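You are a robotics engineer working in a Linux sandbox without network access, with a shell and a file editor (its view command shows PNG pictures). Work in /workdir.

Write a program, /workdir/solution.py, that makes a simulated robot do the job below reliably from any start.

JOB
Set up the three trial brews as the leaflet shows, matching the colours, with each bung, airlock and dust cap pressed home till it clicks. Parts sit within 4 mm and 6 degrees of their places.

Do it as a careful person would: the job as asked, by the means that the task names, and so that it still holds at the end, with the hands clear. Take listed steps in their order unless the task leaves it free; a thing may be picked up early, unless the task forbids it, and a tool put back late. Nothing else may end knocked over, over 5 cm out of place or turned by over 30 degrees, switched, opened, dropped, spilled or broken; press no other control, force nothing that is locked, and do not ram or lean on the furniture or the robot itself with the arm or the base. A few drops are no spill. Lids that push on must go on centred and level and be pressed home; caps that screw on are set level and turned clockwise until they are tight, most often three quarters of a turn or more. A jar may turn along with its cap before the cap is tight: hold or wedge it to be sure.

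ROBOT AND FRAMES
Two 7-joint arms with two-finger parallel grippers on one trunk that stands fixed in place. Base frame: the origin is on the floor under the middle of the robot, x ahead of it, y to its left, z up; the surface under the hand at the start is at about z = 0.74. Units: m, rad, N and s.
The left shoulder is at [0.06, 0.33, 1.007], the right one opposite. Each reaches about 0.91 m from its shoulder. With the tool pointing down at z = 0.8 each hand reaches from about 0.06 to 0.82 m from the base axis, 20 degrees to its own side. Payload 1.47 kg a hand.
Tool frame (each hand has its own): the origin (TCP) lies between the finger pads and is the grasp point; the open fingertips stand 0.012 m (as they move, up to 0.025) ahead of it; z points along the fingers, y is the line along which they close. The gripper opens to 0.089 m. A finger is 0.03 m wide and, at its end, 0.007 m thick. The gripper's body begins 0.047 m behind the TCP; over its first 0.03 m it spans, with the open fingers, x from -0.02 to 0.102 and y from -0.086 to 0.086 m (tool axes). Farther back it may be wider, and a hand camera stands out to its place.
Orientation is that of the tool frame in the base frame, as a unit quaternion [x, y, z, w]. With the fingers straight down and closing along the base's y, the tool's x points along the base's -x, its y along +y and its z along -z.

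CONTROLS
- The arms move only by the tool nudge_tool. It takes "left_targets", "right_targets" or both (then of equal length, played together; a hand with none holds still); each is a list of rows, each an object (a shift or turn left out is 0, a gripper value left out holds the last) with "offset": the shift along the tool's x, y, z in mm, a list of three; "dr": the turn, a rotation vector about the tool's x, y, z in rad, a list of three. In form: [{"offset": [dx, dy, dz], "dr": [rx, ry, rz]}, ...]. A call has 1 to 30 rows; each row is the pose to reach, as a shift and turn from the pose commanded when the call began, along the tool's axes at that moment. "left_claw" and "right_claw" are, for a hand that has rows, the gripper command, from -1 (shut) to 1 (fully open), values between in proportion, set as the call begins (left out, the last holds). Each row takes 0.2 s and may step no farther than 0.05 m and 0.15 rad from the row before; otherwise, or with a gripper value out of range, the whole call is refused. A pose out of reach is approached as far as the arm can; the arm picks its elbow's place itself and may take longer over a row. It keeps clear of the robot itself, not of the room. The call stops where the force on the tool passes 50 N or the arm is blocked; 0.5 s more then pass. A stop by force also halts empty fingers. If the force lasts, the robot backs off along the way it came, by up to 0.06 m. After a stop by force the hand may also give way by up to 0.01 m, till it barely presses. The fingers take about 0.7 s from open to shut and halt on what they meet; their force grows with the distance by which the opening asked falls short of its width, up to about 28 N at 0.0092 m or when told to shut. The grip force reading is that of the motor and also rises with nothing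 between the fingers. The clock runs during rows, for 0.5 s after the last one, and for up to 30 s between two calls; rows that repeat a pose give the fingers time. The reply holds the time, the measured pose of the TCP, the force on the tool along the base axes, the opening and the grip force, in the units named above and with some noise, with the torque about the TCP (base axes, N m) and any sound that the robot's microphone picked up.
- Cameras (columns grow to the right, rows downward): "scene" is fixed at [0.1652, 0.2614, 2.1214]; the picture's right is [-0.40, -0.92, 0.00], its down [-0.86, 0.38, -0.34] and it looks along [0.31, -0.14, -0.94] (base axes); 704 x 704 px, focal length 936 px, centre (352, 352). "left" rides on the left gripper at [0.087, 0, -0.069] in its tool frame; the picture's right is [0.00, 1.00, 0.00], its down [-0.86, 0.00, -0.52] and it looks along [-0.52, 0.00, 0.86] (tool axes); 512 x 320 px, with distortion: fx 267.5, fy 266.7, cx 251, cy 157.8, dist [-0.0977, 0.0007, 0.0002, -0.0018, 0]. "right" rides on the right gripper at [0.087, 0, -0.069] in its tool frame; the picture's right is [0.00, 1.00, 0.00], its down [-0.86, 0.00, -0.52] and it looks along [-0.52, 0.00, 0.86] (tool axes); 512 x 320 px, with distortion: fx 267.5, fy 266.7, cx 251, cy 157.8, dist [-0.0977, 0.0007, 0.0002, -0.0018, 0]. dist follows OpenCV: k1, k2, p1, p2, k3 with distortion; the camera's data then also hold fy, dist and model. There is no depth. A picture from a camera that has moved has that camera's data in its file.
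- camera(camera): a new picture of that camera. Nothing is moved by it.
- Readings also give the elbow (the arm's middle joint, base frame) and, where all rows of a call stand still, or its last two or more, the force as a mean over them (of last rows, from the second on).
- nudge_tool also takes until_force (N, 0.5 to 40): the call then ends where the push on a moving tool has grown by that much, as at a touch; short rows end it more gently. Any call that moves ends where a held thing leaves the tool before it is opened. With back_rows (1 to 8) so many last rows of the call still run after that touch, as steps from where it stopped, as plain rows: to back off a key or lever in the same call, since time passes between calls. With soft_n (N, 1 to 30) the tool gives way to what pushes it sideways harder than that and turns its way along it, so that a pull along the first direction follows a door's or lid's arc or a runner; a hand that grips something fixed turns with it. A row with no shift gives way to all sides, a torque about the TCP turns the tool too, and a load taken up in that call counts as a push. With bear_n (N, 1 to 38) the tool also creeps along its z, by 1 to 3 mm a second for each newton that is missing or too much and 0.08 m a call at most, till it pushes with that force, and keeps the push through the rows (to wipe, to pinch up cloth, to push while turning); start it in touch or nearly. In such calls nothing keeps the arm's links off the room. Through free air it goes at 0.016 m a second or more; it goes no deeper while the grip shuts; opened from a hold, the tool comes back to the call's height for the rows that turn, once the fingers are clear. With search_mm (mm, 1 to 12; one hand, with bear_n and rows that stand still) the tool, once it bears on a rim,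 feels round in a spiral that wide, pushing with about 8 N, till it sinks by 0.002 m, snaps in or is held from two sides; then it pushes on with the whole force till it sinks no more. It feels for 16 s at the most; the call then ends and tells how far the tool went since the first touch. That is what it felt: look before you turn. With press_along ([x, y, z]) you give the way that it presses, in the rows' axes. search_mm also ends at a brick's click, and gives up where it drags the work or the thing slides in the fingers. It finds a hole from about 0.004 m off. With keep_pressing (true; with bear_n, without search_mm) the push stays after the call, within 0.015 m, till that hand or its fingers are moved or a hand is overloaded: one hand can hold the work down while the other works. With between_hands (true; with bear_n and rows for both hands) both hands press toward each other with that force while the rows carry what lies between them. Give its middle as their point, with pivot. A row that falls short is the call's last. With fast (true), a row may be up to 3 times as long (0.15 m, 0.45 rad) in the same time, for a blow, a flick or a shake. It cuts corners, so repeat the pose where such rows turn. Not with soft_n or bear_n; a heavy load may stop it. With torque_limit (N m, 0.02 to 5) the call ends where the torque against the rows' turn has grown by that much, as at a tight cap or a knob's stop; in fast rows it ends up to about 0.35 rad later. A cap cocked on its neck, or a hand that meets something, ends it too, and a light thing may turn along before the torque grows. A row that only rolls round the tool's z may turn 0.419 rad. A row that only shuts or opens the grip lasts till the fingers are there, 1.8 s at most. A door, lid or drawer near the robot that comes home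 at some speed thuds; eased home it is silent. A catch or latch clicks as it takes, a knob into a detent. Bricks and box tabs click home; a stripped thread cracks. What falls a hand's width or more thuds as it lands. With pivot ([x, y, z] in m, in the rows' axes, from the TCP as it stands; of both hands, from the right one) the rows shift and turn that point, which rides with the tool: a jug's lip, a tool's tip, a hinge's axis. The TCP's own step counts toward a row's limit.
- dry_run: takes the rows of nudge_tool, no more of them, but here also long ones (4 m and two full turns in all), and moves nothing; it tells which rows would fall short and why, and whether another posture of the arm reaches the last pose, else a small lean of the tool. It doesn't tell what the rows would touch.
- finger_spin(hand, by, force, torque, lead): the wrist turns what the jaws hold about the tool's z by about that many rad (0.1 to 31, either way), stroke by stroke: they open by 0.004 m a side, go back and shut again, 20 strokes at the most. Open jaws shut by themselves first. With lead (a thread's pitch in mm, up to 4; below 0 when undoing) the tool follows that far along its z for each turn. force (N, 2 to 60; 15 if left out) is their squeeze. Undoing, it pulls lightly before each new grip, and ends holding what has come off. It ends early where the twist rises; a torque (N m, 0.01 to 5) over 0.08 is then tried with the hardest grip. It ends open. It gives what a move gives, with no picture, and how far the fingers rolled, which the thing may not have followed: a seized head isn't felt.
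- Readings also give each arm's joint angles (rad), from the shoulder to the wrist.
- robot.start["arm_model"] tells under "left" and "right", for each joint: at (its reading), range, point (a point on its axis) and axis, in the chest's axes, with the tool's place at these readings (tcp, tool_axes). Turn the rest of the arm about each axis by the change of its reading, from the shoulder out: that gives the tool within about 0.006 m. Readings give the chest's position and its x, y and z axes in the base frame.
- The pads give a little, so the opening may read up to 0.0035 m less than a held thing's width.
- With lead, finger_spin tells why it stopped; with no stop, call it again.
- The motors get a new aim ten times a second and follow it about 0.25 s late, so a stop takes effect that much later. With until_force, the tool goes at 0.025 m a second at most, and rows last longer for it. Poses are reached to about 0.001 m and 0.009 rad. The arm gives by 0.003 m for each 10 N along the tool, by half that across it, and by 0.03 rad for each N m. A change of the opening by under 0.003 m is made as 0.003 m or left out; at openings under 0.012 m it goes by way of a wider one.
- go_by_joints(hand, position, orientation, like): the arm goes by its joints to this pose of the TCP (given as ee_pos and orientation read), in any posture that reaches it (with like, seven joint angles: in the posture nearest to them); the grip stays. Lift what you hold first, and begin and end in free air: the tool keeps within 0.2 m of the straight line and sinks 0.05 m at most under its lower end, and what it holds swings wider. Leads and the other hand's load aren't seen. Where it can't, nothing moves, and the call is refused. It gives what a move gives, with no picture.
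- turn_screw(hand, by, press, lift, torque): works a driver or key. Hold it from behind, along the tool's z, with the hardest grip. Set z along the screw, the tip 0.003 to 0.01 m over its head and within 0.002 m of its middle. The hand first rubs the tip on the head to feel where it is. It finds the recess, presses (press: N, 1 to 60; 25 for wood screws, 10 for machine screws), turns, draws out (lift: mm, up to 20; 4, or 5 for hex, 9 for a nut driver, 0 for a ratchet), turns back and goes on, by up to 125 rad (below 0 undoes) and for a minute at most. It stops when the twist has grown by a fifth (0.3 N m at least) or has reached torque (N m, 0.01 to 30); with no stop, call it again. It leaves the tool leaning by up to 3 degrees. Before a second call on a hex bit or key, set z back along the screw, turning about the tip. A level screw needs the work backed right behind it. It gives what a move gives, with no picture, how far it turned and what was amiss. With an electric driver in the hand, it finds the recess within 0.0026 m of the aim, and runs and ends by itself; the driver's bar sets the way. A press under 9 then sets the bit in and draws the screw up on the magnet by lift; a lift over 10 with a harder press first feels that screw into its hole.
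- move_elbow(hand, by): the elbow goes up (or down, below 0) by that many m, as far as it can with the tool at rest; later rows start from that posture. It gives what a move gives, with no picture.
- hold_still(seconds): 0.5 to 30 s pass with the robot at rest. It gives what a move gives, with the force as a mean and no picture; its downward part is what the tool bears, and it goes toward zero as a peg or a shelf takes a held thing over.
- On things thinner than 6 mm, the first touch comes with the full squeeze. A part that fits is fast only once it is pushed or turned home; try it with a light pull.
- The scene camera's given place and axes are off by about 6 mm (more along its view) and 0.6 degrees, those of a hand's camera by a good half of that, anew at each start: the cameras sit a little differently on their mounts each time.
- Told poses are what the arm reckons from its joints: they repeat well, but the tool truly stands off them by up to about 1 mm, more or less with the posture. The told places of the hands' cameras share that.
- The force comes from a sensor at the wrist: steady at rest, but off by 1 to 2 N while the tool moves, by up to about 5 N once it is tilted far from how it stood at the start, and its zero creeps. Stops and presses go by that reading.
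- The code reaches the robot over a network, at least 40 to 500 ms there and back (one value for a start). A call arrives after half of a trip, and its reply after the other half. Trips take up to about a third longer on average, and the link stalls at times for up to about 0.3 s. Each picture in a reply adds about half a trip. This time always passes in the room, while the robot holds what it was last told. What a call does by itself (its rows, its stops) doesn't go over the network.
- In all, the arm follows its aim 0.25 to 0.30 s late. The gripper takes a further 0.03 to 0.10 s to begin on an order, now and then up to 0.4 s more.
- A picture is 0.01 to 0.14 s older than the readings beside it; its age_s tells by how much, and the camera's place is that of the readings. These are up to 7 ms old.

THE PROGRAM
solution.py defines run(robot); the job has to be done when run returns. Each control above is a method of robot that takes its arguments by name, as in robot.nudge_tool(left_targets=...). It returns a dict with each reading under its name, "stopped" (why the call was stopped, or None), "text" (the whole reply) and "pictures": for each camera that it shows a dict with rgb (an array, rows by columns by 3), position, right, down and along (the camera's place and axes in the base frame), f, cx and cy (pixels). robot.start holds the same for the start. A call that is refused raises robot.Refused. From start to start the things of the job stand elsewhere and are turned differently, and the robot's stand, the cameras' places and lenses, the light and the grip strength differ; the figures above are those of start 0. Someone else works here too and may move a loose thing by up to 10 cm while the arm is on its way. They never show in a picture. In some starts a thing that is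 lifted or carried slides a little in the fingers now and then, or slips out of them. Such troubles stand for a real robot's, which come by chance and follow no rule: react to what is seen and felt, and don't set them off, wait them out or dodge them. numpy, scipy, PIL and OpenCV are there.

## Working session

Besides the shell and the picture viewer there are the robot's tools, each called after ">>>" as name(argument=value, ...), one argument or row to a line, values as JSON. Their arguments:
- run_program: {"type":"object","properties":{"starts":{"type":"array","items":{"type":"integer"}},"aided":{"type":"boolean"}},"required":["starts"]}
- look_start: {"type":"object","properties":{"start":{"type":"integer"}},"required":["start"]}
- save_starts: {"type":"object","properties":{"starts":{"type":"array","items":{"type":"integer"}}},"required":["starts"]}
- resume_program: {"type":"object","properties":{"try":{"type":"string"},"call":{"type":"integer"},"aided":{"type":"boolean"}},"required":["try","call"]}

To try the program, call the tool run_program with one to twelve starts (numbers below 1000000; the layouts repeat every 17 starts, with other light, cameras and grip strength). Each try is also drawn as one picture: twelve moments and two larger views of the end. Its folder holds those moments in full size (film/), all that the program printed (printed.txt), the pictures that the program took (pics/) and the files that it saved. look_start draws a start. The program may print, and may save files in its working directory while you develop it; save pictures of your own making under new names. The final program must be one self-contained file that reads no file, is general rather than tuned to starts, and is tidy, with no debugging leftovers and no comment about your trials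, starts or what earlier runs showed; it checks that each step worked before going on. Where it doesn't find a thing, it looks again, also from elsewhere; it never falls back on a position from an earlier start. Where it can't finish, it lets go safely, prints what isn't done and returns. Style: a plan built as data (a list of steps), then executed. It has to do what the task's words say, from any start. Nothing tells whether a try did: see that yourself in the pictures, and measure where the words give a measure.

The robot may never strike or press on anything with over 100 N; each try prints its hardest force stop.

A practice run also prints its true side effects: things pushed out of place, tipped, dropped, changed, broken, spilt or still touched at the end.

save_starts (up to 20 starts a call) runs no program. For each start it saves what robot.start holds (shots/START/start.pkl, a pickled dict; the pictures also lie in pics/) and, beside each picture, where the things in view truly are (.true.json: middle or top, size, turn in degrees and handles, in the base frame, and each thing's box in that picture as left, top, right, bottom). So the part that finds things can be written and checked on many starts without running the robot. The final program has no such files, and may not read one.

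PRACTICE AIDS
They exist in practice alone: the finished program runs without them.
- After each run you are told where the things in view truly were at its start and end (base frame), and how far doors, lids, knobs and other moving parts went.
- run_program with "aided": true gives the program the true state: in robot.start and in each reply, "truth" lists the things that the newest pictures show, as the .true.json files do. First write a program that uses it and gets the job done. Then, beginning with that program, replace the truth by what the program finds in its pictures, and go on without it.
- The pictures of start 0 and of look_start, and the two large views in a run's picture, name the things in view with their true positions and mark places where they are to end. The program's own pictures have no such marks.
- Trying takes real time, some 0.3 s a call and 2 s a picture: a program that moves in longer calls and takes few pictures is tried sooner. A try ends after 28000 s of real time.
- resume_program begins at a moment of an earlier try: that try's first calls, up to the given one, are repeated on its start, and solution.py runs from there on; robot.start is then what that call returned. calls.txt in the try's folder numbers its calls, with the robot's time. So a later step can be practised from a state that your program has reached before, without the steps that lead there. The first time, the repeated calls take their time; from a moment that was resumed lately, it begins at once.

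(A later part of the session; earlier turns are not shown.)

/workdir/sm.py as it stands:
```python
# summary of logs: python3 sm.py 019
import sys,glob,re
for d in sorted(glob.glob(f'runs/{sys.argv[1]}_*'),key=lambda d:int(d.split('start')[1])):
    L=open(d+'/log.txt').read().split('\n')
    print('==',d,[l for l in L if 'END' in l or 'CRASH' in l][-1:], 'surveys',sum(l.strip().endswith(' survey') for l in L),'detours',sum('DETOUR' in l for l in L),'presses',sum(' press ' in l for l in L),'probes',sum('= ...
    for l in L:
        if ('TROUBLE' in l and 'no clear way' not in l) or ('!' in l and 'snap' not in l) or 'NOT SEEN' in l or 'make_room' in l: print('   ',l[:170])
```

```bash
cd /workdir && cat src/h_arm.py src/i_scene.py
```

```text
# ----------------------------------------------------------------------------------------------
# Moving an arm
# ----------------------------------------------------------------------------------------------
WIDE_OPEN = 0.089
AMPLE_MARGIN, TIGHT_MARGIN = 0.04, 0.018                           # kept from things on the way
GRIPPER_BOXES = (((-0.021, -0.05, -0.075), (0.021, 0.05, -0.043)), ((-0.038, -0.05, -0.15), (0.038, 0.05, -0.075)),
                 ((-0.058, -0.017, -0.114), (-0.03, 0.017, -0.078)))
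GRIPPER_BALLS = ((0.093, 0, -0.079, 0.026), (0.07, 0, -0.096, 0.016), (0.05, 0, -0.11, 0.016), (0, -0.05, -0.165, 0.02),
                 (0, 0, -0.17, 0.048), (0, 0, -0.21, 0.048), (0, 0, -0.25, 0.048), (0, 0, -0.28, 0.05))


@lru_cache
def hand_balls(millimetres):
    """Balls (x, y, z, radius) that cover the hand at an opening, in the tool frame."""
    boxes = finger_boxes(millimetres / 1000) + list(GRIPPER_BOXES)
    covers = [(0.009, 0.0), (0.014, 0.001), (0.02, 0.003), (0.03, 0.004)] * 2 + [(0.03, 0.008)] * 3
    return np.vstack([grid(*(np.linspace(a, b, 2 + int((b - a) / spacing)) for a, b in zip(*box)), [radius])
                      for box, (spacing, radius) in zip(boxes, covers)] + [GRIPPER_BALLS])


def hand_room(things, tools, gap, enough, tips_only=False):
    """How far the hand stays from some things at each of many poses."""
    balls = hand_balls(round(1000 * gap))
    balls = balls[balls[:, 3] == 0] if tips_only else balls
    return np.concatenate([clearance(things, apply(tools[i:i + 200], balls[:, :3]), balls[:, 3], enough)
                           for i in range(0, len(tools), 200)] + [[]])


class Arm:
    """One arm with its gripper and camera."""

    def __init__(self, robot, readings, hand):
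        self.robot, self.readings, self.hand = robot, readings, hand
        chest = pose(np.array(readings["chest axes"]).T, readings["chest position"])
        self.kinematics = Kinematics(readings["arm_model"][hand], chest)
        self.picture = readings["pictures"][hand]
        self.camera = Camera(self.picture, self.tool)
        self.parked = self.kinematics.solve(pose(leaning(0.0, 0.0), self.kinematics.shoulder + (0.22, 0, 0.12))[None])[0][0]
        self.held = None            # the part in the jaws, in the tool frame
        self.clicks = 0

    @property
    def tool(self):
        return pose(Rotation.from_quat(self.read("orientation")).as_matrix(), self.read("ee_pos"))

    @property
    def posture(self):
        return np.array(self.read("joint angles"))

    @property
    def gap(self):
        return min(max(self.read("finger_gap"), 0.0), WIDE_OPEN)

    @property
    def force(self):
        return np.array(self.read("force"))

    def read(self, name):
        return self.readings[f"{self.hand}_{name}"]

    def call(self, control, **arguments):
        """Runs a control and takes up its readings. Returns why it was stopped, if it was."""
        try:
            reply = getattr(self.robot, control)(**arguments)
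        except self.robot.Refused as refusal:
            raise NoWay(f"a move was refused ({refusal})") from refusal
        self.readings.update(reply)
        self.clicks += (reply.get("heard") or "").count("snap")
        stopped = reply.get("stopped") or ""
        if self.held and ("left the tool" in stopped or self.gap < 0.004):
            lost, self.held = self.held, None
            raise Trouble(f"the {lost} slipped out of the fingers")
        return "" if "left the tool" in stopped else stopped

    def nudge(self, rows, **options):
        return self.call("nudge_tool", **{f"{self.hand}_targets": rows}, **options)

    def jaws(self, gap):
        self.nudge([{"offset": [0, 0, 0]}], **{f"{self.hand}_claw": float(np.clip(2 * gap / WIDE_OPEN - 1, -1, 1))})

    def line(self, goal, step=0.02, **options):
        """Goes straight towards a pose. Returns why it was stopped, if it was."""
        change = np.linalg.inv(self.tool) @ goal
        shift, swing = change[:3, 3], turn_of(change[:3, :3])
        count = int(np.clip(np.ceil(max(norm(shift) / step, norm(swing) / 0.1)), 1, 30))
        return self.nudge([{"offset": (1000 * share * shift).tolist(), "dr": (share * swing).tolist()}
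                           for share in np.arange(1, count + 1) / count], **options)

    def move(self, goal, within=0.001, step=0.02):
        """Goes straight to a pose through free air."""
        for _ in range(3):
            stopped = self.line(goal, step)
            if stopped:
                raise Trouble(f"the hand was stopped ({stopped})")
            if norm(self.tool[:3, 3] - goal[:3, 3]) < within:
                return

    def rise(self, by):
        self.move(shifted(self.tool, by), within=0.01, step=0.03)

    def view(self):
        """The latest picture."""
        return View(self.camera, self.picture, self.tool, self.gap)

    def look(self):
        self.call("hold_still", seconds=0.5)
        self.call("camera", camera=self.hand)
        self.picture = self.readings["pictures"][self.hand]
        view = self.view()
        view.paint()
        return view

    def links(self, postures):
        """Tool poses, and balls that cover the arm from the elbow to the wrist."""
        tools, points, axes = self.kinematics.forward(postures)
        elbow, wrist = points[:, 3], points[:, 5]
        middles = [elbow + share * (wrist - elbow) for share in (0, 0.25, 0.5, 0.75)]
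        middles += [wrist + side * 0.05 * axes[:, 5] for side in (-1, 1)]
        return tools, np.stack(middles, 1), np.array([0.085, 0.08, 0.07, 0.07, 0.068, 0.068])

    def body(self, posture):
        """The whole arm as something to keep clear of."""
        tools, middles, radii = self.links(posture)
        upper = np.linspace(self.kinematics.shoulder, middles[0, 0], 4)
        hand = apply(tools[0], np.array([[0, 0, -0.02], [0.03, 0, -0.1], [0, 0, -0.19], [0, 0, -0.27]]))
        return Balls(np.vstack([middles[0], upper, hand]), np.r_[radii, [0.09] * 4, 0.09, 0.1, 0.07, 0.07])

    def room(self, postures, things):
        """Tool poses, and how far the arm, the hand and what it holds stay from some things."""
        tools, middles, radii = self.links(postures)
        rooms = [clearance(things, middles, radii), hand_room(things, tools, self.gap, 0.06)]
        if self.held:
            middles, radii = self.held.balls()
            rooms.append(clearance(things, apply(tools, middles), radii))
        return tools, np.min(rooms, 0)

    def waypoints(self, start, goal):
        """Postures through which a way between two postures may lead."""
        ends, random = self.kinematics.forward([start, goal])[0], np.random.default_rng(round(self.readings["clock"]))
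        tools, seeds = [], []
        for share, rise, back in itertools.product((0, 0.25, 0.5, 0.75, 1), (0.05, 0.13, 0.24), (0, 0.25)):
            tool = blend(*ends, share)
            towards = (self.kinematics.shoulder - tool[:3, 3]) * (1, 1, 0)
            tools.append(shifted(tool, rise * UP + back * (towards + random.normal(0, 0.05, 3))))
            seeds.append(start + share * (goal - start))
        postures, reached = self.kinematics.follow(np.array(tools), seeds)
        return np.vstack([postures[reached], self.parked])

    def route(self, goal, things, margin):
        """Postures that lead to a goal clear of some things, with an open bottle kept about upright; none if there is no way."""
        nodes = np.vstack([self.posture, goal, self.waypoints(self.posture, goal)])
        ends, rooms = self.room(nodes[:2], things)

        def leans(tools):
            return angle_between(tools[:, :3, :3] @ self.held.axis, UP) if self.held and self.held.kind.liquid else np.zeros(1)

        def passable(start, end):
            tools, room = self.room(np.linspace(start, end, 4 + int(np.abs(end - start).max() / 0.05)), things)
            away = norm(tools[:, None, :3, 3] - ends[:, :3, 3])
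            needed = np.minimum((np.minimum(rooms - 0.002, 0.7 * rooms) + 0.25 * away).min(1), margin)
            return np.all(room >= needed) and leans(tools).max() <= leans(ends).max() + 0.4

        lengths, checked = cdist(nodes, nodes) + 0.3, set()
        for _ in range(150):
            distances, onward = dijkstra(lengths, indices=1, return_predecessors=True)
            if np.isinf(distances[0]):
                break
            path = [0]
            while path[-1] != 1:
                path.append(onward[path[-1]])
            for i, j in zip(path, path[1:]):
                if (i, j) not in checked and not passable(nodes[i], nodes[j]):
                    lengths[i, j] = lengths[j, i] = np.inf
                    break
                checked.add((i, j))
            else:
                return list(nodes[path[1:]])
        return []

    def swing(self, start, goal):
        """Goes by the joints to a posture; in shorter legs where the tool would sag, stray or turn far, or where it is refused."""
        tools = self.kinematics.forward(np.linspace(start, goal, 21))[0]
        places, turning = tools[:, :3, 3], np.abs(goal - start).max()
        strays = norm(places - np.linspace(places[0], places[-1], len(places))).max() > 0.12
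        if not strays and turning < 2.2 and places[:, 2].min() > places[(0, -1), 2].min() - 0.03:
            with contextlib.suppress(NoWay):
                stopped = self.call("go_by_joints", hand=self.hand, position=places[-1].tolist(), like=goal.tolist(),
                                    orientation=Rotation.from_matrix(tools[-1, :3, :3]).as_quat().tolist())
                if stopped:
                    raise Trouble(f"the arm was stopped ({stopped})")
                return
        if turning < 0.2:
            return self.move(tools[-1], within=0.01)
        self.swing(start, (start + goal) / 2)
        self.swing((start + goal) / 2, goal)

    def travel(self, goal, things):
        if norm((self.kinematics.forward(goal)[0][0] - self.tool).ravel()) > 0.015:
            route = self.route(goal, things, AMPLE_MARGIN) or self.route(goal, things, TIGHT_MARGIN)
            if not route:
                raise NoWay("there is no clear way for the arm")
            for posture in route:
                self.swing(self.posture, posture)
# ----------------------------------------------------------------------------------------------
# What is known of the table
# ----------------------------------------------------------------------------------------------
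class Scene:
    def __init__(self, arms):
        self.bases = [Balls(arm.kinematics.shoulder - np.arange(0, 0.3, 0.05)[:, None] * UP, np.full(6, 0.085))
                      for arm in arms]
        self.floor = [Box.between((0.15, -1, 0), (1.5, 1, 0.92))]  # until the table has been seen
        self.fixtures = [Box.between((0.85, -1, 0), (1.5, 1, 1.01))]
        self.leaflet, self.cloth, self.table, self.holder = [], [], None, None
        self.loose = {}             # by kind and colour
        self.placed = {colour: [] for colour in COLOURS}
        self.doubted = True         # whether the whole table has to be looked at again

    @property
    def filled(self):
        return [colour for colour in COLOURS if self.placed[colour]]

    def brew(self, colour):
        """What stands in a well so far, as one part."""
        return self.holder.content(BREW_WITH[self.placed[colour][-1]], colour)

    def seat(self, kind, colour):
        """A part as it is to end."""
        return Part.standing(kind, colour, self.holder.well(colour) + (BREW_WITH[kind].height - kind.height - BOTTLE.sinks) * UP)

    def parts(self, without=None):
        """The loose parts and the brews, but for the one that a given part is or belongs to."""
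        parts = list(self.loose.values()) + [self.brew(colour) for colour in self.filled]
        return [part for part in parts if not without or part.colour != without.colour or part.distance(without.middle) > 0]

    def furniture(self):
        return self.bases + self.fixtures + self.leaflet + self.cloth + ([self.holder.box()] if self.holder else [])

    def missing(self):
        return [(kind, colour) for kind in KINDS for colour in COLOURS
                if (kind, colour) not in self.loose and kind not in self.placed[colour]]

    def later(self, kind):
        """The scene as it will be when the turn of a kind of part has come."""
        scene, earlier = copy.copy(self), KINDS[:KINDS.index(kind)]
        scene.placed = {colour: list(earlier) for colour in COLOURS}
        scene.loose = {key: part for key, part in self.loose.items() if part.kind not in earlier}
        return scene

    def take_in(self, views):
        """Finds everything anew in views of the whole table."""
        if self.table is None:
            table = find_table(views)
            (_, right, _), (back, left, _) = FLOOR_PLAN[table].min(0), FLOOR_PLAN[table].max(0)
            boards = find_boards(views, table)
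            self.floor = [Box.between((-0.1, -1.5, 0), (1.5, 1.5, TABLE))] + boards[:2]
            self.fixtures = boards[2:] + [Box.between((back + 0.01, -2, 0), (2, 2, 2.5)),
                                          Box.between((-1, left + 0.03, 0), (2, 2, 2.5)),
                                          Box.between((-1, -2, 0), (2, right - 0.03, 2.5))]
            self.table = table
        self.leaflet = find_leaflet(views) or self.leaflet
        holder = find_holder(views, self.table, self.holder, self.filled)
        self.holder, self.doubted = holder or self.holder, not holder
        if not holder:
            raise Trouble("the holder is not in sight")
        self.loose, known = {}, self.floor[1:] + self.leaflet + [holder.box()]
        self.cloth = find_cloth([masked(view, self.parts()) for view in views], self.table, known) or self.cloth
        self.search(views)

    def search(self, views):
        """Looks in some views for the parts whose place isn't known."""
        cells = FLOOR_PLAN[np.ix_(self.table.any(1), self.table.any(0))]
        solid = self.leaflet + [self.holder.box()]
        for group, colour in itertools.product((KINDS[:1], KINDS[1:]), COLOURS):
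            kinds = [kind for kind in group if (kind, colour) in self.missing()]
            if kinds:
                taken = self.floor[1:] + self.furniture() + [part for part in self.parts()
                                                             if part.colour == colour or part.kind.liquid]
                points = sightings(views, colour + " bottle" * kinds[0].liquid, cells, taken, 3 * len(kinds) + 1)
                for part in find_parts(views, kinds, colour, points, solid):
                    self.loose[part.kind, colour] = part

    def of(self, views, part):
        """The views that show a part, without what stands before it."""
        others = [other for other in self.parts(without=part) if norm(other.middle - part.middle) < 0.25]
        return [unblocked(view, part, others) for view in views if showing([view], part.middle) or showing([view], part.top)]

    def review(self, views, wanted):
        """Fits a part and its neighbours to new views, and looks for those that are no longer there."""
        count = len(self.loose)
        for key, part in list(self.loose.items()):
            near = self.of(views, part) if norm(part.middle - wanted.middle) < 0.16 else []
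            if len(near) > (0 if part is wanted else 2):
                starts = [part] + (guesses(near, part.kind, part.colour, part.middle, [])[:2] if part is wanted else [])
                fits = [settled(near, start) for start in starts]
                fit = max(fits, key=lambda fit: credibility(near, fit))
                if credibility(near, fit) > CREDIBLE:
                    self.loose[key] = fit
                elif credibility(near, fit) < ABSENT:
                    del self.loose[key]
        key = wanted.kind, wanted.colour
        if self.loose.get(key) is wanted:
            del self.loose[key]
        if len(self.loose) < count:
            self.search(views)
        if wanted.kind == CAP and key in self.loose:
            self.loose[key] = faced(self.of(views, self.loose[key]), self.loose[key])

    def fit_brew(self, views, brew):
        """A brew as the views show it; None if they don't."""
        near = self.of(views, brew)
        rocking = np.c_[np.eye(3)[:2] * brew.kind.height / 2, np.eye(3)[:2]]
        fits = [fit_edges(near, brew, np.vstack([0.1 * SLIDING, 0.02 * UNTURNED[2:], lean * rocking]))
                for lean in (0.02, 0.08) if near]
        scores = [credibility(near, fit) - penalty for fit, penalty in zip(fits, (0, 0.12))]
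        return fits[np.argmax(scores)] if max(scores, default=0) > CREDIBLE else None

    def follow(self, views, kind, colour):
        """Finds the holder again in close views, and gives what stands below the seat of a part."""
        for anew in (False, True):
            holder = (find_holder(views, self.table, self.holder, self.filled) if anew
                      else align_holder(views, self.holder, self.filled))
            self.holder = holder or self.holder
            brew = None if kind == BOTTLE else self.fit_brew(views, self.holder.content(BELOW[kind], colour))
            if brew or kind == BOTTLE and holder:
                return brew
        raise Trouble(f"the place of the {colour} {kind.name} is not seen")

    def free_spots(self, count):
        """Places on the table with plenty of room round them."""
        spots = FLOOR_PLAN[ndimage.binary_erosion(self.table, iterations=round(0.1 / CELL))][::7] + TABLE * UP
        scores = (clearance(self.furniture() + self.parts(), spots[:, None] + 0.015 * UP, enough=0.13)
                  + 2 * clearance(self.floor[1:], spots[:, None], enough=0.06)
                  - 0.15 * np.hypot(spots[:, 0] - 0.45, np.abs(spots[:, 1]) - 0.25))
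        chosen = []
        for _ in range(count):
            chosen.append(spots[scores.argmax()])
            scores[norm(spots - chosen[-1]) < 0.2] = -np.inf
        return chosen
```

```bash
cd /workdir && python3 sm.py 026; cat dev_tail.py
```

```text
== runs/026_start17 ['1063  1528 END cpu 117 MB 298'] surveys 1 detours 5 presses 0 probes 72
     909  1284  TROUBLE in insert : the blue dust cap would not go in
== runs/026_start18 [' 666   834 END cpu 92 MB 304'] surveys 1 detours 1 presses 0 probes 14
     131   211  TROUBLE in insert : there is no way to look at the yellow dot
== runs/026_start19 [' 698   893 END cpu 101 MB 274'] surveys 1 detours 2 presses 2 probes 14
     372   516  ! stopped in row 3 (right hand): the held thing left the tool; the commanded pose is now the measured one 
     662   845  ! stopped in row 3 (right hand): the held thing left the tool; the commanded pose is now the measured one 
== runs/026_start22 [' 694   867 END cpu 104 MB 299'] surveys 2 detours 1 presses 1 probes 13
     310   395  ! stopped in row 3 (right hand): the held thing left the tool; the commanded pose is now the measured one 
     377   474  TROUBLE in prepare : the red airlock is no longer where it was
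== runs/026_start23 [' 634   774 END cpu 101 MB 269'] surveys 1 detours 0 presses 1 probes 22
     288   369  ! stopped in row 3 (left hand): the held thing left the tool; the commanded pose is now the measured one 
== runs/026_start24 ['1022  1461 END cpu 105 MB 269'] surveys 1 detours 1 presses 2 probes 82
     371   570  TROUBLE in take : the yellow airlock is no longer where it was
     654   926  TROUBLE in insert : the yellow airlock would not go in
== runs/026_start27 [' 700   943 END cpu 143 MB 297'] surveys 3 detours 1 presses 0 probes 12
     156   245  ! stopped in row 3 (left hand): the held thing left the tool; the commanded pose is now the measured one 
     156   245  TROUBLE in take : the blue bottle slipped out of the fingers
     202   328  TROUBLE in prepare : the blue bottle is no longer where it was
== runs/026_start28 [' 683   902 END cpu 93 MB 276'] surveys 1 detours 2 presses 1 probes 18
     283   407  ! stopped in row 1 (right hand): the held thing left the tool; the commanded pose is now the measured one 
== runs/026_start29 [' 678   874 END cpu 100 MB 276'] surveys 1 detours 0 presses 1 probes 17
== runs/026_start33 [' 630   861 END cpu 108 MB 275'] surveys 1 detours 2 presses 0 probes 12


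# ---- dev only
import time, pickle, sys, traceback, os, functools
np.set_printoptions(suppress=True, linewidth=200, precision=3)
TRUE_NAME = {"bottle": "trial bottle", "bung": "bored bung", "airlock": "airlock", "dust cap": "dust cap"}
class Dev:
    out = None; depth = 0; truth = {}; clock = 0; job = None; n = 0; fresh = []; pics = 0
def log(*a):
    print(f"{Dev.n:4d} {Dev.clock:5.0f} " + " " * Dev.depth + " ".join(str(x) for x in a), file=Dev.out, flush=True)
def mm(v): return np.round(1000 * np.asarray(v), 1).tolist()
def versus(part, fresh=False):
    s = f"{part} at {np.round(part.middle, 3).tolist()} lean {np.degrees(part.lean):.1f} az {np.degrees(np.arctan2(part.axis[1], part.axis[0])):.0f}"
    ts = [t for t in (Dev.fresh if fresh else [t for ts in Dev.truth.values() for t in ts]) if t["name"] == TRUE_NAME.get(part.kind.name)]
    if ts:
        t = min(ts, key=lambda t: norm(part.middle - t["centre"]))
        s += f" | ERR {mm(part.middle - t['centre'])} tilt {t['tilt']}"
    return s
def describe(r):
    if r is None: return None
    T = r.tool
    fam = tuple(x if isinstance(x, (str, int)) else round(float(x), 3) for x in r.hold.family)
    return f"{r.arm.hand[0]} fam{fam} c{r.cost:.1f}(h{r.hold.cost:.1f}) lean{np.degrees(angle_between(T[:3,2],-UP)):.0f} az{np.degrees(np.arctan2(T[1,2],T[0,2])):.0f} op{r.opening*1000:.0f}"
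class Proxy:
    def __init__(s, robot, record=True):
        s.robot, s.start, s.Refused = robot, robot.start, robot.Refused
        s.rec = open("rec.pkl", "wb") if record else None
        s.calls = open("calls.log" if record else os.devnull, "w")
        s.keep(("start", {}, robot.start))
    def keep(s, item):
        name, kw, r = item
        if isinstance(r, dict):
            Dev.clock = r.get("clock", Dev.clock)
            if r.get("truth"):
                Dev.fresh = r["truth"]
                for t in r["truth"]:
                    old = [o for o in Dev.truth.get(t["name"], []) if norm(np.array(o["centre"]) - t["centre"]) > 0.012]
                    Dev.truth[t["name"]] = old + [t]
            r = dict(r, pictures={h: {k: v for k, v in p.items() if k != "rgb"} for h, p in (r.get("pictures") or {}).items()})
        if s.rec: pickle.dump((name, kw, r), s.rec); s.rec.flush()
    def __getattr__(s, name):
        def call(**kw):
            try:
                r = getattr(s.robot, name)(**kw)
            except s.Refused as e:
                s.keep((name, kw, str(e))); print("REFUSED", name, e, file=s.calls); raise
            Dev.n += 1
            s.keep((name, kw, r))
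            h = kw.get("hand") or ("left" if "left_targets" in kw else "right")
            if name not in ("camera", "hold_still"):
                rows = kw.get(h + "_targets")
                brief = {k: v for k, v in kw.items() if k not in ("hand", "like", "orientation", "position", h + "_targets", "press_along")}
                line = f"{name} {h} {len(rows) if rows else ''} {np.round(rows[-1]['offset'], 1).tolist() if rows else ''} {brief} -> {r[h + '_ee_pos']} F{r[h + '_force']} M{r[h + '_ft_torque']} gap {r[h + '_finger_gap']} {r['stopped'] or ''} {r.get('heard') or ''}"
                print(Dev.n, Dev.clock, line, file=s.calls, flush=True)
                if r.get("heard") or (r["stopped"] and "until_force" not in kw): log("!", r["stopped"] or "", r.get("heard") or "")
            return r
        return call
def trace(cls, name, before=None, after=None):
    inner = getattr(cls, name, None)
    if inner is None: return
    @functools.wraps(inner)
    def outer(self, *a, **k):
        if before: log(name, before(self, *a, **k)); Dev.depth += 1
        try:
            r = inner(self, *a, **k)
        except Trouble as e:
            if not getattr(e, "logged", 0): log("TROUBLE in", name, ":", e); e.logged = 1
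            raise
        finally:
            if before: Dev.depth -= 1
        if after:
            text = after(self, r, *a, **k)
            if text: log("=", name, text)
        return r
    setattr(cls, name, outer)
exec(DEV_TRACES)
real_run = run
def run(robot, record=True):
    Dev.out = open("log.txt", "w") if record else sys.stdout
    t0 = time.process_time()
    try:
        real_run(Proxy(robot, record))
    except Exception:
        log("CRASH", traceback.format_exc()); print("CRASH", traceback.format_exc()[-300:])
        if not record: raise
    import resource
    log("END cpu", round(time.process_time() - t0), "MB", resource.getrusage(resource.RUSAGE_SELF).ru_maxrss // 1024)
```

```bash
cd /workdir && awk '$1>=760 && $1<=1063' runs/026_start17/log.txt | cut -c1-230 | grep -v "= probe" | head -90; echo; awk '$1>=760 && $1<=1063' runs/026_start17/log.txt | grep "= probe" | cut -c1-200 | head -30
```

```text
 820  1174  = replan r fam() c0.3(h0.0) lean54 az75 op52
 824  1178  = look_past blue dust cap at [0.734, -0.069, 0.96] lean 0.1 az -147 | ERR [1.0, -3.5, 6.7] tilt 17 in hand [-7.3, 1.3, 15.1] [ 0.814 -0.    -0.581] gap 0.0352
 828  1183  = look_past blue dust cap at [0.637, -0.085, 0.959] lean 0.1 az -158 | ERR [0.7, -3.0, 6.0] tilt 17 in hand [-7.3, 1.3, 15.2] [ 0.813 -0.    -0.582] gap 0.0352
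 828  1183  = fit_brew blue bottle at [0.754, 0.007, 0.822] lean 0.3 az -169 | ERR [1.7, -1.5, 0.5] tilt 0 cred 1.13
 909  1284  TROUBLE in insert : the blue dust cap would not go in
 909  1284 recover 
 909  1284  set_aside 
 909  1284   = replan r fam() c0.3(h0.0) lean36 az-60 op52
 914  1296 place blue dust cap
 925  1313  = prepare blue dust cap at [0.446, -0.248, 0.746] lean 180.0 az -180 | ERR [1.0, 0.2, 0.5] tilt 180 cred 1.35 DETOUR 2.7 l fam(0.0, 120, -1) c3.4(h1.9) lean60 az-45 op52
 938  1333  = look_past blue dust cap at [0.447, -0.248, 0.818] lean 174.8 az -44 | ERR [0.6, -0.5, -3.5] tilt 180 in hand [-16.2, 0.2, 19.7] [-0.814 -0.     0.58 ] gap 0.036
 938  1333  = take gap 0.0360 in hand [-16.2, 0.2, 19.7] [-0.814 -0.     0.58 ]
 938  1333  set_aside 
 938  1333   = replan l fam() c0.2(h0.0) lean35 az150 op53
 963  1378  = prepare blue dust cap at [0.439, 0.265, 0.746] lean 180.0 az 0 | ERR [0.3, 0.2, 0.5] tilt 180 cred 1.28 DETOUR 2.7 r fam(0.0, 120, -1) c3.4(h1.9) lean60 az60 op52
 976  1397  = look_past blue dust cap at [0.439, 0.265, 0.822] lean 179.5 az 35 | ERR [0.2, -0.3, -0.3] tilt 180 in hand [-14.6, 0.1, 17.8] [-0.864 -0.     0.504] gap 0.0356
 976  1397  = take gap 0.0356 in hand [-14.6, 0.1, 17.8] [-0.864 -0.     0.504]
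 976  1397  set_aside 
 976  1397   = replan r fam() c0.2(h0.0) lean30 az180 op53
 994  1430  = prepare blue dust cap at [0.455, -0.247, 0.759] lean 89.9 az 177 | ERR [2.6, 1.2, 0.7] tilt 90 cred 1.57  1.0 l fam(0.0, 90, -1) c1.5(h0.9) lean15 az-93 op52
1006  1446  = look_past blue dust cap at [0.454, -0.245, 0.835] lean 89.8 az 177 | ERR [1.4, 0.8, 2.3] tilt 90 in hand [-8.1, 0.1, 16.5] [-1.    -0.    -0.003] gap 0.0364
1006  1446  = take gap 0.0364 in hand [-8.1, 0.1, 16.5] [-1.    -0.    -0.003]
1006  1446  = replan l fam() c0.5(h0.0) lean90 az-75 op53
1011  1453  = look_past blue dust cap at [0.735, 0.085, 0.959] lean 0.2 az -92 | ERR [-0.5, 3.2, -2.2] tilt 1 in hand [-8.2, 0.1, 16.4] [-1.    -0.    -0.002] gap 0.0364
1014  1456  = look_past blue dust cap at [0.803, 0.062, 0.959] lean 0.3 az -66 | ERR [-0.3, 3.3, -2.2] tilt 1 in hand [-8.2, 0.1, 16.4] [-1.    -0.    -0.002] gap 0.0364
1014  1456  = fit_brew blue bottle at [0.752, 0.007, 0.82] lean 0.8 az 168 | ERR [-0.1, 0.4, -1.2] tilt 0 cred 1.23
1025  1471  !  snap
1026  1472  = push off [0.8, 0.1, -0.6] F [0.7, 0.6, 4.0] clicked True
1028  1475 check red
1039  1492  = fit_brew red bottle at [0.577, -0.021, 0.822] lean 0.2 az 113 | ERR [0.5, -1.2, 0.5] tilt 0 cred 0.94
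1039  1492  = examine red dust cap at [0.576, -0.021, 0.956] lean 0.4 az -171 | ERR [0.2, -0.7, 1.6] tilt 0
1039  1492 check yellow
1050  1505  = fit_brew yellow bottle at [0.665, -0.007, 0.822] lean 0.5 az 4 | ERR [1.3, -1.2, 0.6] tilt 0 cred 0.91
1050  1505  = examine yellow dust cap at [0.665, -0.008, 0.956] lean 0.5 az 92 | ERR [0.9, -1.8, 1.6] tilt 0
1050  1505 check blue
1062  1524  = fit_brew blue bottle at [0.754, 0.008, 0.821] lean 0.4 az -127 | ERR [1.5, 1.3, 0.5] tilt 0 cred 0.89
1062  1524  = examine blue dust cap at [0.753, 0.007, 0.955] lean 0.6 az 161 | ERR [0.7, 0.5, 0.8] tilt 0
1063  1528 END cpu 117 MB 298

 763  1109  = probe -3.7 off [0.4, 0.2] F [1.4, -1.9, 0.9]
 768  1114  = probe -3.6 off [-0.3, 0.4] F [1.9, -1.3, 1.5]
 773  1120  = probe -3.6 off [0.4, 0.2] F [1.5, -1.9, 1.8]
 777  1124  = probe -3.6 off [0.5, 0.7] F [0.8, -1.5, 1.1]
 780  1128  = probe -4.0 off [0.6, 0.4] F [0.6, -1.8, 1.2]
 784  1133  = probe -4.4 off [-0.5, 0.8] F [0.8, -1.8, 1.3]
 789  1138  = probe -3.0 off [-0.2, -0.1] F [0.9, -1.9, 1.0]
 792  1142  = probe -3.5 off [1.3, 0.2] F [2.2, -2.2, 0.9]
 797  1147  = probe -3.7 off [-0.2, -0.3] F [2.5, -2.3, 3.0]
 801  1152  = probe -3.9 off [0.2, 0.8] F [2.3, -1.9, 1.9]
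 805  1157  = probe -3.1 off [0.4, 0.8] F [2.2, -1.5, 2.1]
 810  1162  = probe -3.9 off [-0.0, 0.4] F [1.6, -1.2, 1.3]
 815  1168  = probe -3.8 off [0.1, 0.0] F [1.5, -1.4, 2.0]
 818  1171  = probe -3.9 off [0.3, 0.4] F [0.9, -1.3, 2.0]
 833  1193  = probe -3.4 off [0.6, 1.0] F [1.7, -2.1, 1.3]
 838  1199  = probe -3.5 off [-0.6, -0.2] F [1.6, -1.8, 1.2]
 841  1202  = probe -3.8 off [0.6, -0.2] F [2.0, -1.7, 2.2]
 845  1207  = probe -3.6 off [0.6, 0.7] F [1.7, -2.0, 2.2]
 850  1213  = probe -3.5 off [1.1, 1.4] F [2.0, -1.5, 2.7]
 854  1219  = probe -3.5 off [0.3, 0.2] F [1.9, -2.1, 1.9]
 859  1225  = probe -3.8 off [-0.0, 0.1] F [1.7, -1.1, 2.6]
 864  1230  = probe -3.8 off [-0.3, 0.0] F [0.9, -1.8, 1.7]
 867  1234  = probe -3.8 off [-0.0, 0.3] F [1.0, -2.3, 1.0]
 872  1240  = probe -3.1 off [0.1, -0.4] F [1.4, -2.3, 1.2]
 877  1245  = probe -3.8 off [0.5, -0.0] F [2.2, -2.2, 1.8]
 882  1251  = probe -3.7 off [-0.2, 0.3] F [2.3, -2.1, 1.7]
 887  1256  = probe -4.0 off [-0.2, 0.1] F [2.2, -1.9, 1.1]
 892  1262  = probe -3.8 off [-0.2, 0.5] F [2.0, -1.5, 1.3]
 897  1269  = probe -3.7 off [0.1, 0.0] F [1.8, -1.4, 1.6]
 902  1275  = probe -3.8 off [-0.2, 0.4] F [1.2, -1.1, 1.7]
```

```bash
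cd /workdir && cat src/j_plan.py; cat dev_traces.py
```

```text
# ----------------------------------------------------------------------------------------------
# Planning how to take, set down and see a part
# ----------------------------------------------------------------------------------------------
SPINS = pose(turn(circle(24)[:, None] * UP))
OPENINGS = ((0.016, 0.0), (0.008, 0.7))                             # wider than the part, and the cost of that
TOUCHING = 0.0015                                                   # the least room for the hand
HOVER = 0.075                                                       # how far over its goal the hand stops to look
PRESSING_GAP = 0.022


@dataclass(eq=False)
class Hold:
    tool: np.ndarray        # in the part's frame
    width: float
    use: int
    cost: float
    family: tuple           # holds that differ only by a shift


@dataclass(eq=False)
class Reach:
    """A tool pose, and how an arm gets there: from a posture, straight along a way."""
    arm: Arm
    tool: np.ndarray
    way: np.ndarray         # from the goal back to where it begins
    posture: np.ndarray
    opening: float
    cost: float
    hold: Hold = None


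def contact(tools, grip):
    """For tool poses round a part's axis: how long a line the pads touch of a cylinder, and the height of its middle."""
    low, high, radius, _ = grip
    heights = np.arange(low + 0.0005, high, 0.001)
    points = apply(np.linalg.inv(tools), grid((-0.004, 0.004), [0], heights))
    depth = fingertip(2 * radius) - points[..., 2]
    touched = ((np.abs(points[..., 0]) < 0.016) & (depth > 0) & (depth < 0.034)).reshape(len(tools), 2, -1).all(1)
    return 0.001 * touched.sum(1), touched @ heights / np.maximum(touched.sum(1), 1)


@lru_cache
def holds(kind):
    """The ways in which the jaws can hold a kind of part."""
    found, below = [], Part.standing(BELOW[kind], "", (kind.sinks - BELOW[kind].height) * UP)
    whole = Part.standing(kind, "", np.zeros(3))
    for grip, degrees, side, aside in itertools.product(kind.grips, range(0, 181, 15), (1, -1), np.arange(-0.012, 0.013, 0.004)):
        low, high, radius, use = grip
        axes = leaning(0.0, np.radians(degrees), side)
        tools = pose(axes, grid([aside], [0], np.arange(low - 0.02, high + 0.02, (high - low) / 12)) - axes[:, 2] * (fingertip(2 * radius) - 0.015))
        length, middle = contact(tools, grip)
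        cost = (1.5 * (1 - np.minimum(length / min(high - low, 0.024), 1)) + 15 * np.abs(middle - (low + high) / 2)
                + 20 * abs(aside) + 0.5 * (degrees / 90) ** 2 + 0.2 * (side < 0))
        possible = (length > 0.0055) & (hand_room([whole], tools, 2 * radius + 0.008, 0.01) > TOUCHING)
        seats = possible & (hand_room([below], tools, 2 * radius, 0.01) > TOUCHING) & (degrees <= 90) & (use != FOR_SHIFTING)
        for chosen, own_use in ((seats, use), (possible & (use != FOR_UPRIGHT) & ~seats.any(), FOR_SHIFTING)):
            found += [Hold(tools[i], 2 * radius, own_use, cost[i], (low, degrees, side)) for i in np.flatnonzero(chosen)]
    if kind.height < WIDE_OPEN - 0.01:
        for side, aside, depth in itertools.product((1, -1), (-0.008, 0, 0.008), (0.006, 0.011)):
            axes = np.array([[0, 0, 1], [side, 0, 0], [0, side, 0]])
            tool = pose(axes, whole.middle - axes @ (aside, 0, fingertip(kind.height) - depth))
            found.append(Hold(tool, kind.height, FOR_SHIFTING, 1.2 + 30 * abs(aside) - 30 * depth, ("ends", side)))
    return found


@lru_cache
def presses(kind):
    """Tool poses, in a part's frame, with the fingertips on the middle of its top."""
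    leans = np.radians((0, 15, 30, 45))
    return [Hold(pose(axes, kind.height * UP - axes @ (-0.016 * (lean > 0), 0, fingertip(PRESSING_GAP))), PRESSING_GAP,
                 FOR_ALL, 2 * lean + 0.3 * (lean > 0), (lean,)) for lean, axes in zip(leans, leaning(0.0, leans))]


def rate(arm, tools, ways, costs, groups, width, opening, things, floor, close):
    """Adds to the costs of tool poses, and gives the postures at the start of their ways.

    The hand keeps well clear of the things, and just clear of the floor and what is close to it on purpose.
    Costs turn infinite where a pose can't be reached, or where its group has better ones."""
    postures = np.zeros((len(tools), 7))

    def judge(test, kept=len(tools)):
        order = np.lexsort((costs, groups))
        costs[order[np.arange(len(order)) - np.searchsorted(groups[order], groups[order]) >= kept]] = np.inf
        alive = np.flatnonzero(np.isfinite(costs))
        if len(alive):
            costs[alive] += test(alive)

    def penalty(room, ample):
        return np.where(room > TOUCHING, ramp(room, ample, TOUCHING) ** 2, np.inf)

    def reachable(alive):
        there, strain = arm.kinematics.solve(tools[alive], 2)
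        postures[alive], reached = arm.kinematics.follow(shifted(tools[alive], ways[alive]), there, 6)
        room = np.minimum(*(clearance(things + floor, *arm.links(ends)[1:]) for ends in (there, postures[alive])))
        return np.where(reached, strain + arm.kinematics.strain(postures[alive]) / 2, np.inf) + penalty(room, 0.04)

    def along_way(alive):
        poses = [shifted(tools[alive], share * ways[alive]) for share in (0, 0.2, 0.5, 1)]
        return (2 * penalty(np.min([hand_room(things, at, opening, 0.012) for at in poses], 0), 0.012)
                + penalty(np.min([hand_room(floor + close, at, opening, 0.004) for at in poses], 0), 0.0035))

    judge(lambda alive: np.where((tools[alive, 2, 2] < 0.24) & (np.abs(tools[alive, 2, 1]) < 0.55), 2 * np.abs(tools[alive, 2, 1]), np.inf))
    judge(lambda alive: penalty(hand_room(floor, tools[alive], width, 0.004, tips_only=True), 0.0035))
    judge(lambda alive: 0.5 * penalty(hand_room(things, tools[alive], opening, 0.008, tips_only=True), 0.008), kept=40)
    judge(along_way, kept=4)
    judge(reachable, kept=2)
    return postures


def fingertips(tools, gap):
    return apply(tools, grid([0], (-gap / 2, gap / 2), [fingertip(gap)]))


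def reaches(arm, frames, options, things, floor, close, openings=OPENINGS, shunned=()):
    """The best way to reach each of some holds on a part that may be at any of some frames, the best first.

    The fingertips keep off the shunned places if they can."""
    best = {}
    for width, (spare, extra) in itertools.product({hold.width for hold in options}, openings):
        own = [hold for hold in options if hold.width == width]
        if min((reach.cost for reach in best.values()), default=np.inf) < extra + 0.5 and extra:
            continue
        tools = (frames @ np.array([hold.tool for hold in own])[:, None]).reshape(-1, 4, 4)
        across = tools[:, :3, 1]
        ways, opening = HOVER * unit(UP - across * across[:, 2:]), min(width + spare, WIDE_OPEN)
        families = np.unique([str(hold.family) for hold in own], return_inverse=True)[1]
        groups = (families[:, None] * len(frames) + np.arange(len(frames))).ravel()
        costs = np.repeat([hold.cost + extra for hold in own], len(frames))
        for place in shunned:
            costs += 1.5 * ramp(norm(fingertips(tools, width) - place), 0.025, 0.005).sum(1)
        postures = rate(arm, tools, ways, costs, groups, width, opening, things, floor, close)
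        costs += 0.1 * norm(postures - arm.posture)
        for i in np.flatnonzero(np.isfinite(costs)):
            hold = own[i // len(frames)]
            if hold not in best or costs[i] < best[hold].cost:
                best[hold] = Reach(arm, tools[i], ways[i], postures[i], opening, costs[i], hold)
    return sorted(best.values(), key=lambda reach: reach.cost)


def best_of_families(found, count=2):
    chosen = []
    for reach in found:
        if sum(other.hold.family == reach.hold.family for other in chosen) < count:
            chosen.append(reach)
    return chosen


def viewpoints(arm, points, things, blockers, like=None):
    """Postures from which the camera has some points in plain sight, with their costs and the directions of sight.

    Those are best in which the tool is turned like a given pose: the camera then errs as it does on the held part."""
    if arm.held and arm.held.kind.liquid:
        axis = arm.tool[:3, :3] @ arm.held.axis
        axes = SPINS[:, :3, :3] @ turn(unit(np.cross(axis, UP)) * angle_between(axis, UP)) @ arm.tool[:3, :3]
    else:
        axes = leaning(*grid(circle(12), np.radians((-20, 0, 25, 50, 70))).T)
    middle, eye = points.mean(0), arm.camera.on_tool[:3, 3]
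    distance = 0.17 + min(norm(points - middle).max(), 0.07)
    spots = np.array([(0.5, 0.36), (0.25, 0.36), (0.75, 0.36), (0.5, 0.2)])
    sights = arm.camera.sight(spots * arm.camera.shape[::-1]) @ arm.camera.on_tool[:3, :3].T
    targets = np.vstack([eye + far * sights for far in distance + np.array((0, 0.06, 0.12))])
    tools = pose(axes[:, None], middle - np.einsum("aij,tj->ati", axes, targets)).reshape(-1, 4, 4)
    slant = angle_between(middle - apply(tools, eye), -UP)
    costs = 3 * (slant - 0.7) ** 2 + np.where(slant > 1.1, np.inf, 0)
    if like is not None:
        across = unit(like[:3, 1] * (1, 1, 0))
        shifts = grid(np.arange(-3, 4) * 0.03, np.arange(-3, 4) * 0.04, np.arange(-2, 3) * 0.035)
        tools = np.concatenate([tools, shifted(like, shifts @ np.array([across, np.cross(UP, across), UP]))])
        costs = np.r_[costs + 3, 4 * norm(shifts)]
    view, eyes = arm.view(), apply(tools, eye)
    view = masked(view, [arm.held.moved(view.tool)] if arm.held else [])
    seen = sample(cv2.erode(view.open, np.ones((15, 15)), borderValue=0), view.project(apply(view.tool @ np.linalg.inv(tools), points)))
    usable = np.flatnonzero(np.isfinite(costs) & (seen.mean(1) > 0.4))
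    if not len(usable):
        return np.zeros((0, 7)), np.zeros(0), np.zeros((0, 3))
    lines = points[:, None] + (eyes[usable, None, None] - points[:, None]) * np.linspace(0.1, 0.7, 7)[:, None]
    seen = seen[usable] * (clearance(blockers, lines, enough=0.004) > 0.002)
    postures, strain = arm.kinematics.solve(tools[usable], 2)
    rays = middle - eyes[usable]
    costs = costs[usable] + strain + 8 * (norm(rays) - distance) + 5 * (1 - seen.mean(1))
    usable = np.flatnonzero(costs < 10)
    usable = usable[arm.room(postures[usable], things)[1] > 0.02] if len(usable) else usable
    return postures[usable], costs[usable], unit(rays[usable])
trace(Job, "survey", lambda s: setattr(Dev, "job", s) or "", lambda s, r: f"missing {[(k.name, c) for k, c in s.scene.missing()]} cam {[mm(a.camera.error) for a in s.arms]}")
trace(Job, "place", lambda s, k, c: f"{c} {k.name}")
trace(Job, "press", lambda s, k, c: f"{c} {k.name}")
trace(Job, "make_room", lambda s, p: f"{p}")
trace(Job, "prepare", None, lambda s, r, *a, **k: versus(r[0]) + f" cred {credibility(s.scene.of(r[1], r[0]), r[0]):.2f} {'DETOUR' if r[2].rests is not None else ''} {r[2].cost:.1f} {describe(r[2].pick)}")
trace(Job, "take", None, lambda s, r, p, v, reach: f"gap {reach.arm.gap:.4f} in hand {mm(reach.arm.held.middle)} {reach.arm.held.axis}")
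trace(Job, "look_past", None, lambda s, r, arm: arm.held and versus(arm.held.moved(r.tool), True) + f" in hand {mm(arm.held.middle)} {arm.held.axis} gap {arm.gap}")
trace(Job, "check", lambda s, k, c: c)
trace(Job, "replan", None, lambda s, r, *a: describe(r))
trace(Job, "examine", None, lambda s, r, *a: versus(r) if r else "NOT THERE")
trace(Scene, "fit_brew", None, lambda s, r, v, c: r and versus(Part.standing(BOTTLE, c.colour, r.foot, r.axis)) + f" cred {credibility(s.of(v, r), r):.2f}" or "NOT SEEN")
trace(Job, "probe", None, lambda s, r, arm, seated, k: f"{1000 * r:.1f} off {mm(arm.tool[:3, 3] - seated[:3, 3])[:2]} F {arm.read('force')}")
trace(Job, "push", None, lambda s, r, arm, seated, f: f"off {mm(arm.tool[:3, 3] - seated[:3, 3])} F {arm.read('force')} clicked {r}")
trace(Job, "shift", lambda s, k, c: f"{c} {k.name}")
trace(Job, "straighten", lambda s, p: versus(p))
trace(Job, "set_aside", lambda s, *a: "")
trace(Job, "recover", lambda s, *a: "")
trace(Job, "insert"); trace(Job, "fit")
trace(Arm, "travel")
PLAN[:] = [replace(step, action=getattr(Job, step.action.__name__)) for step in PLAN]
```

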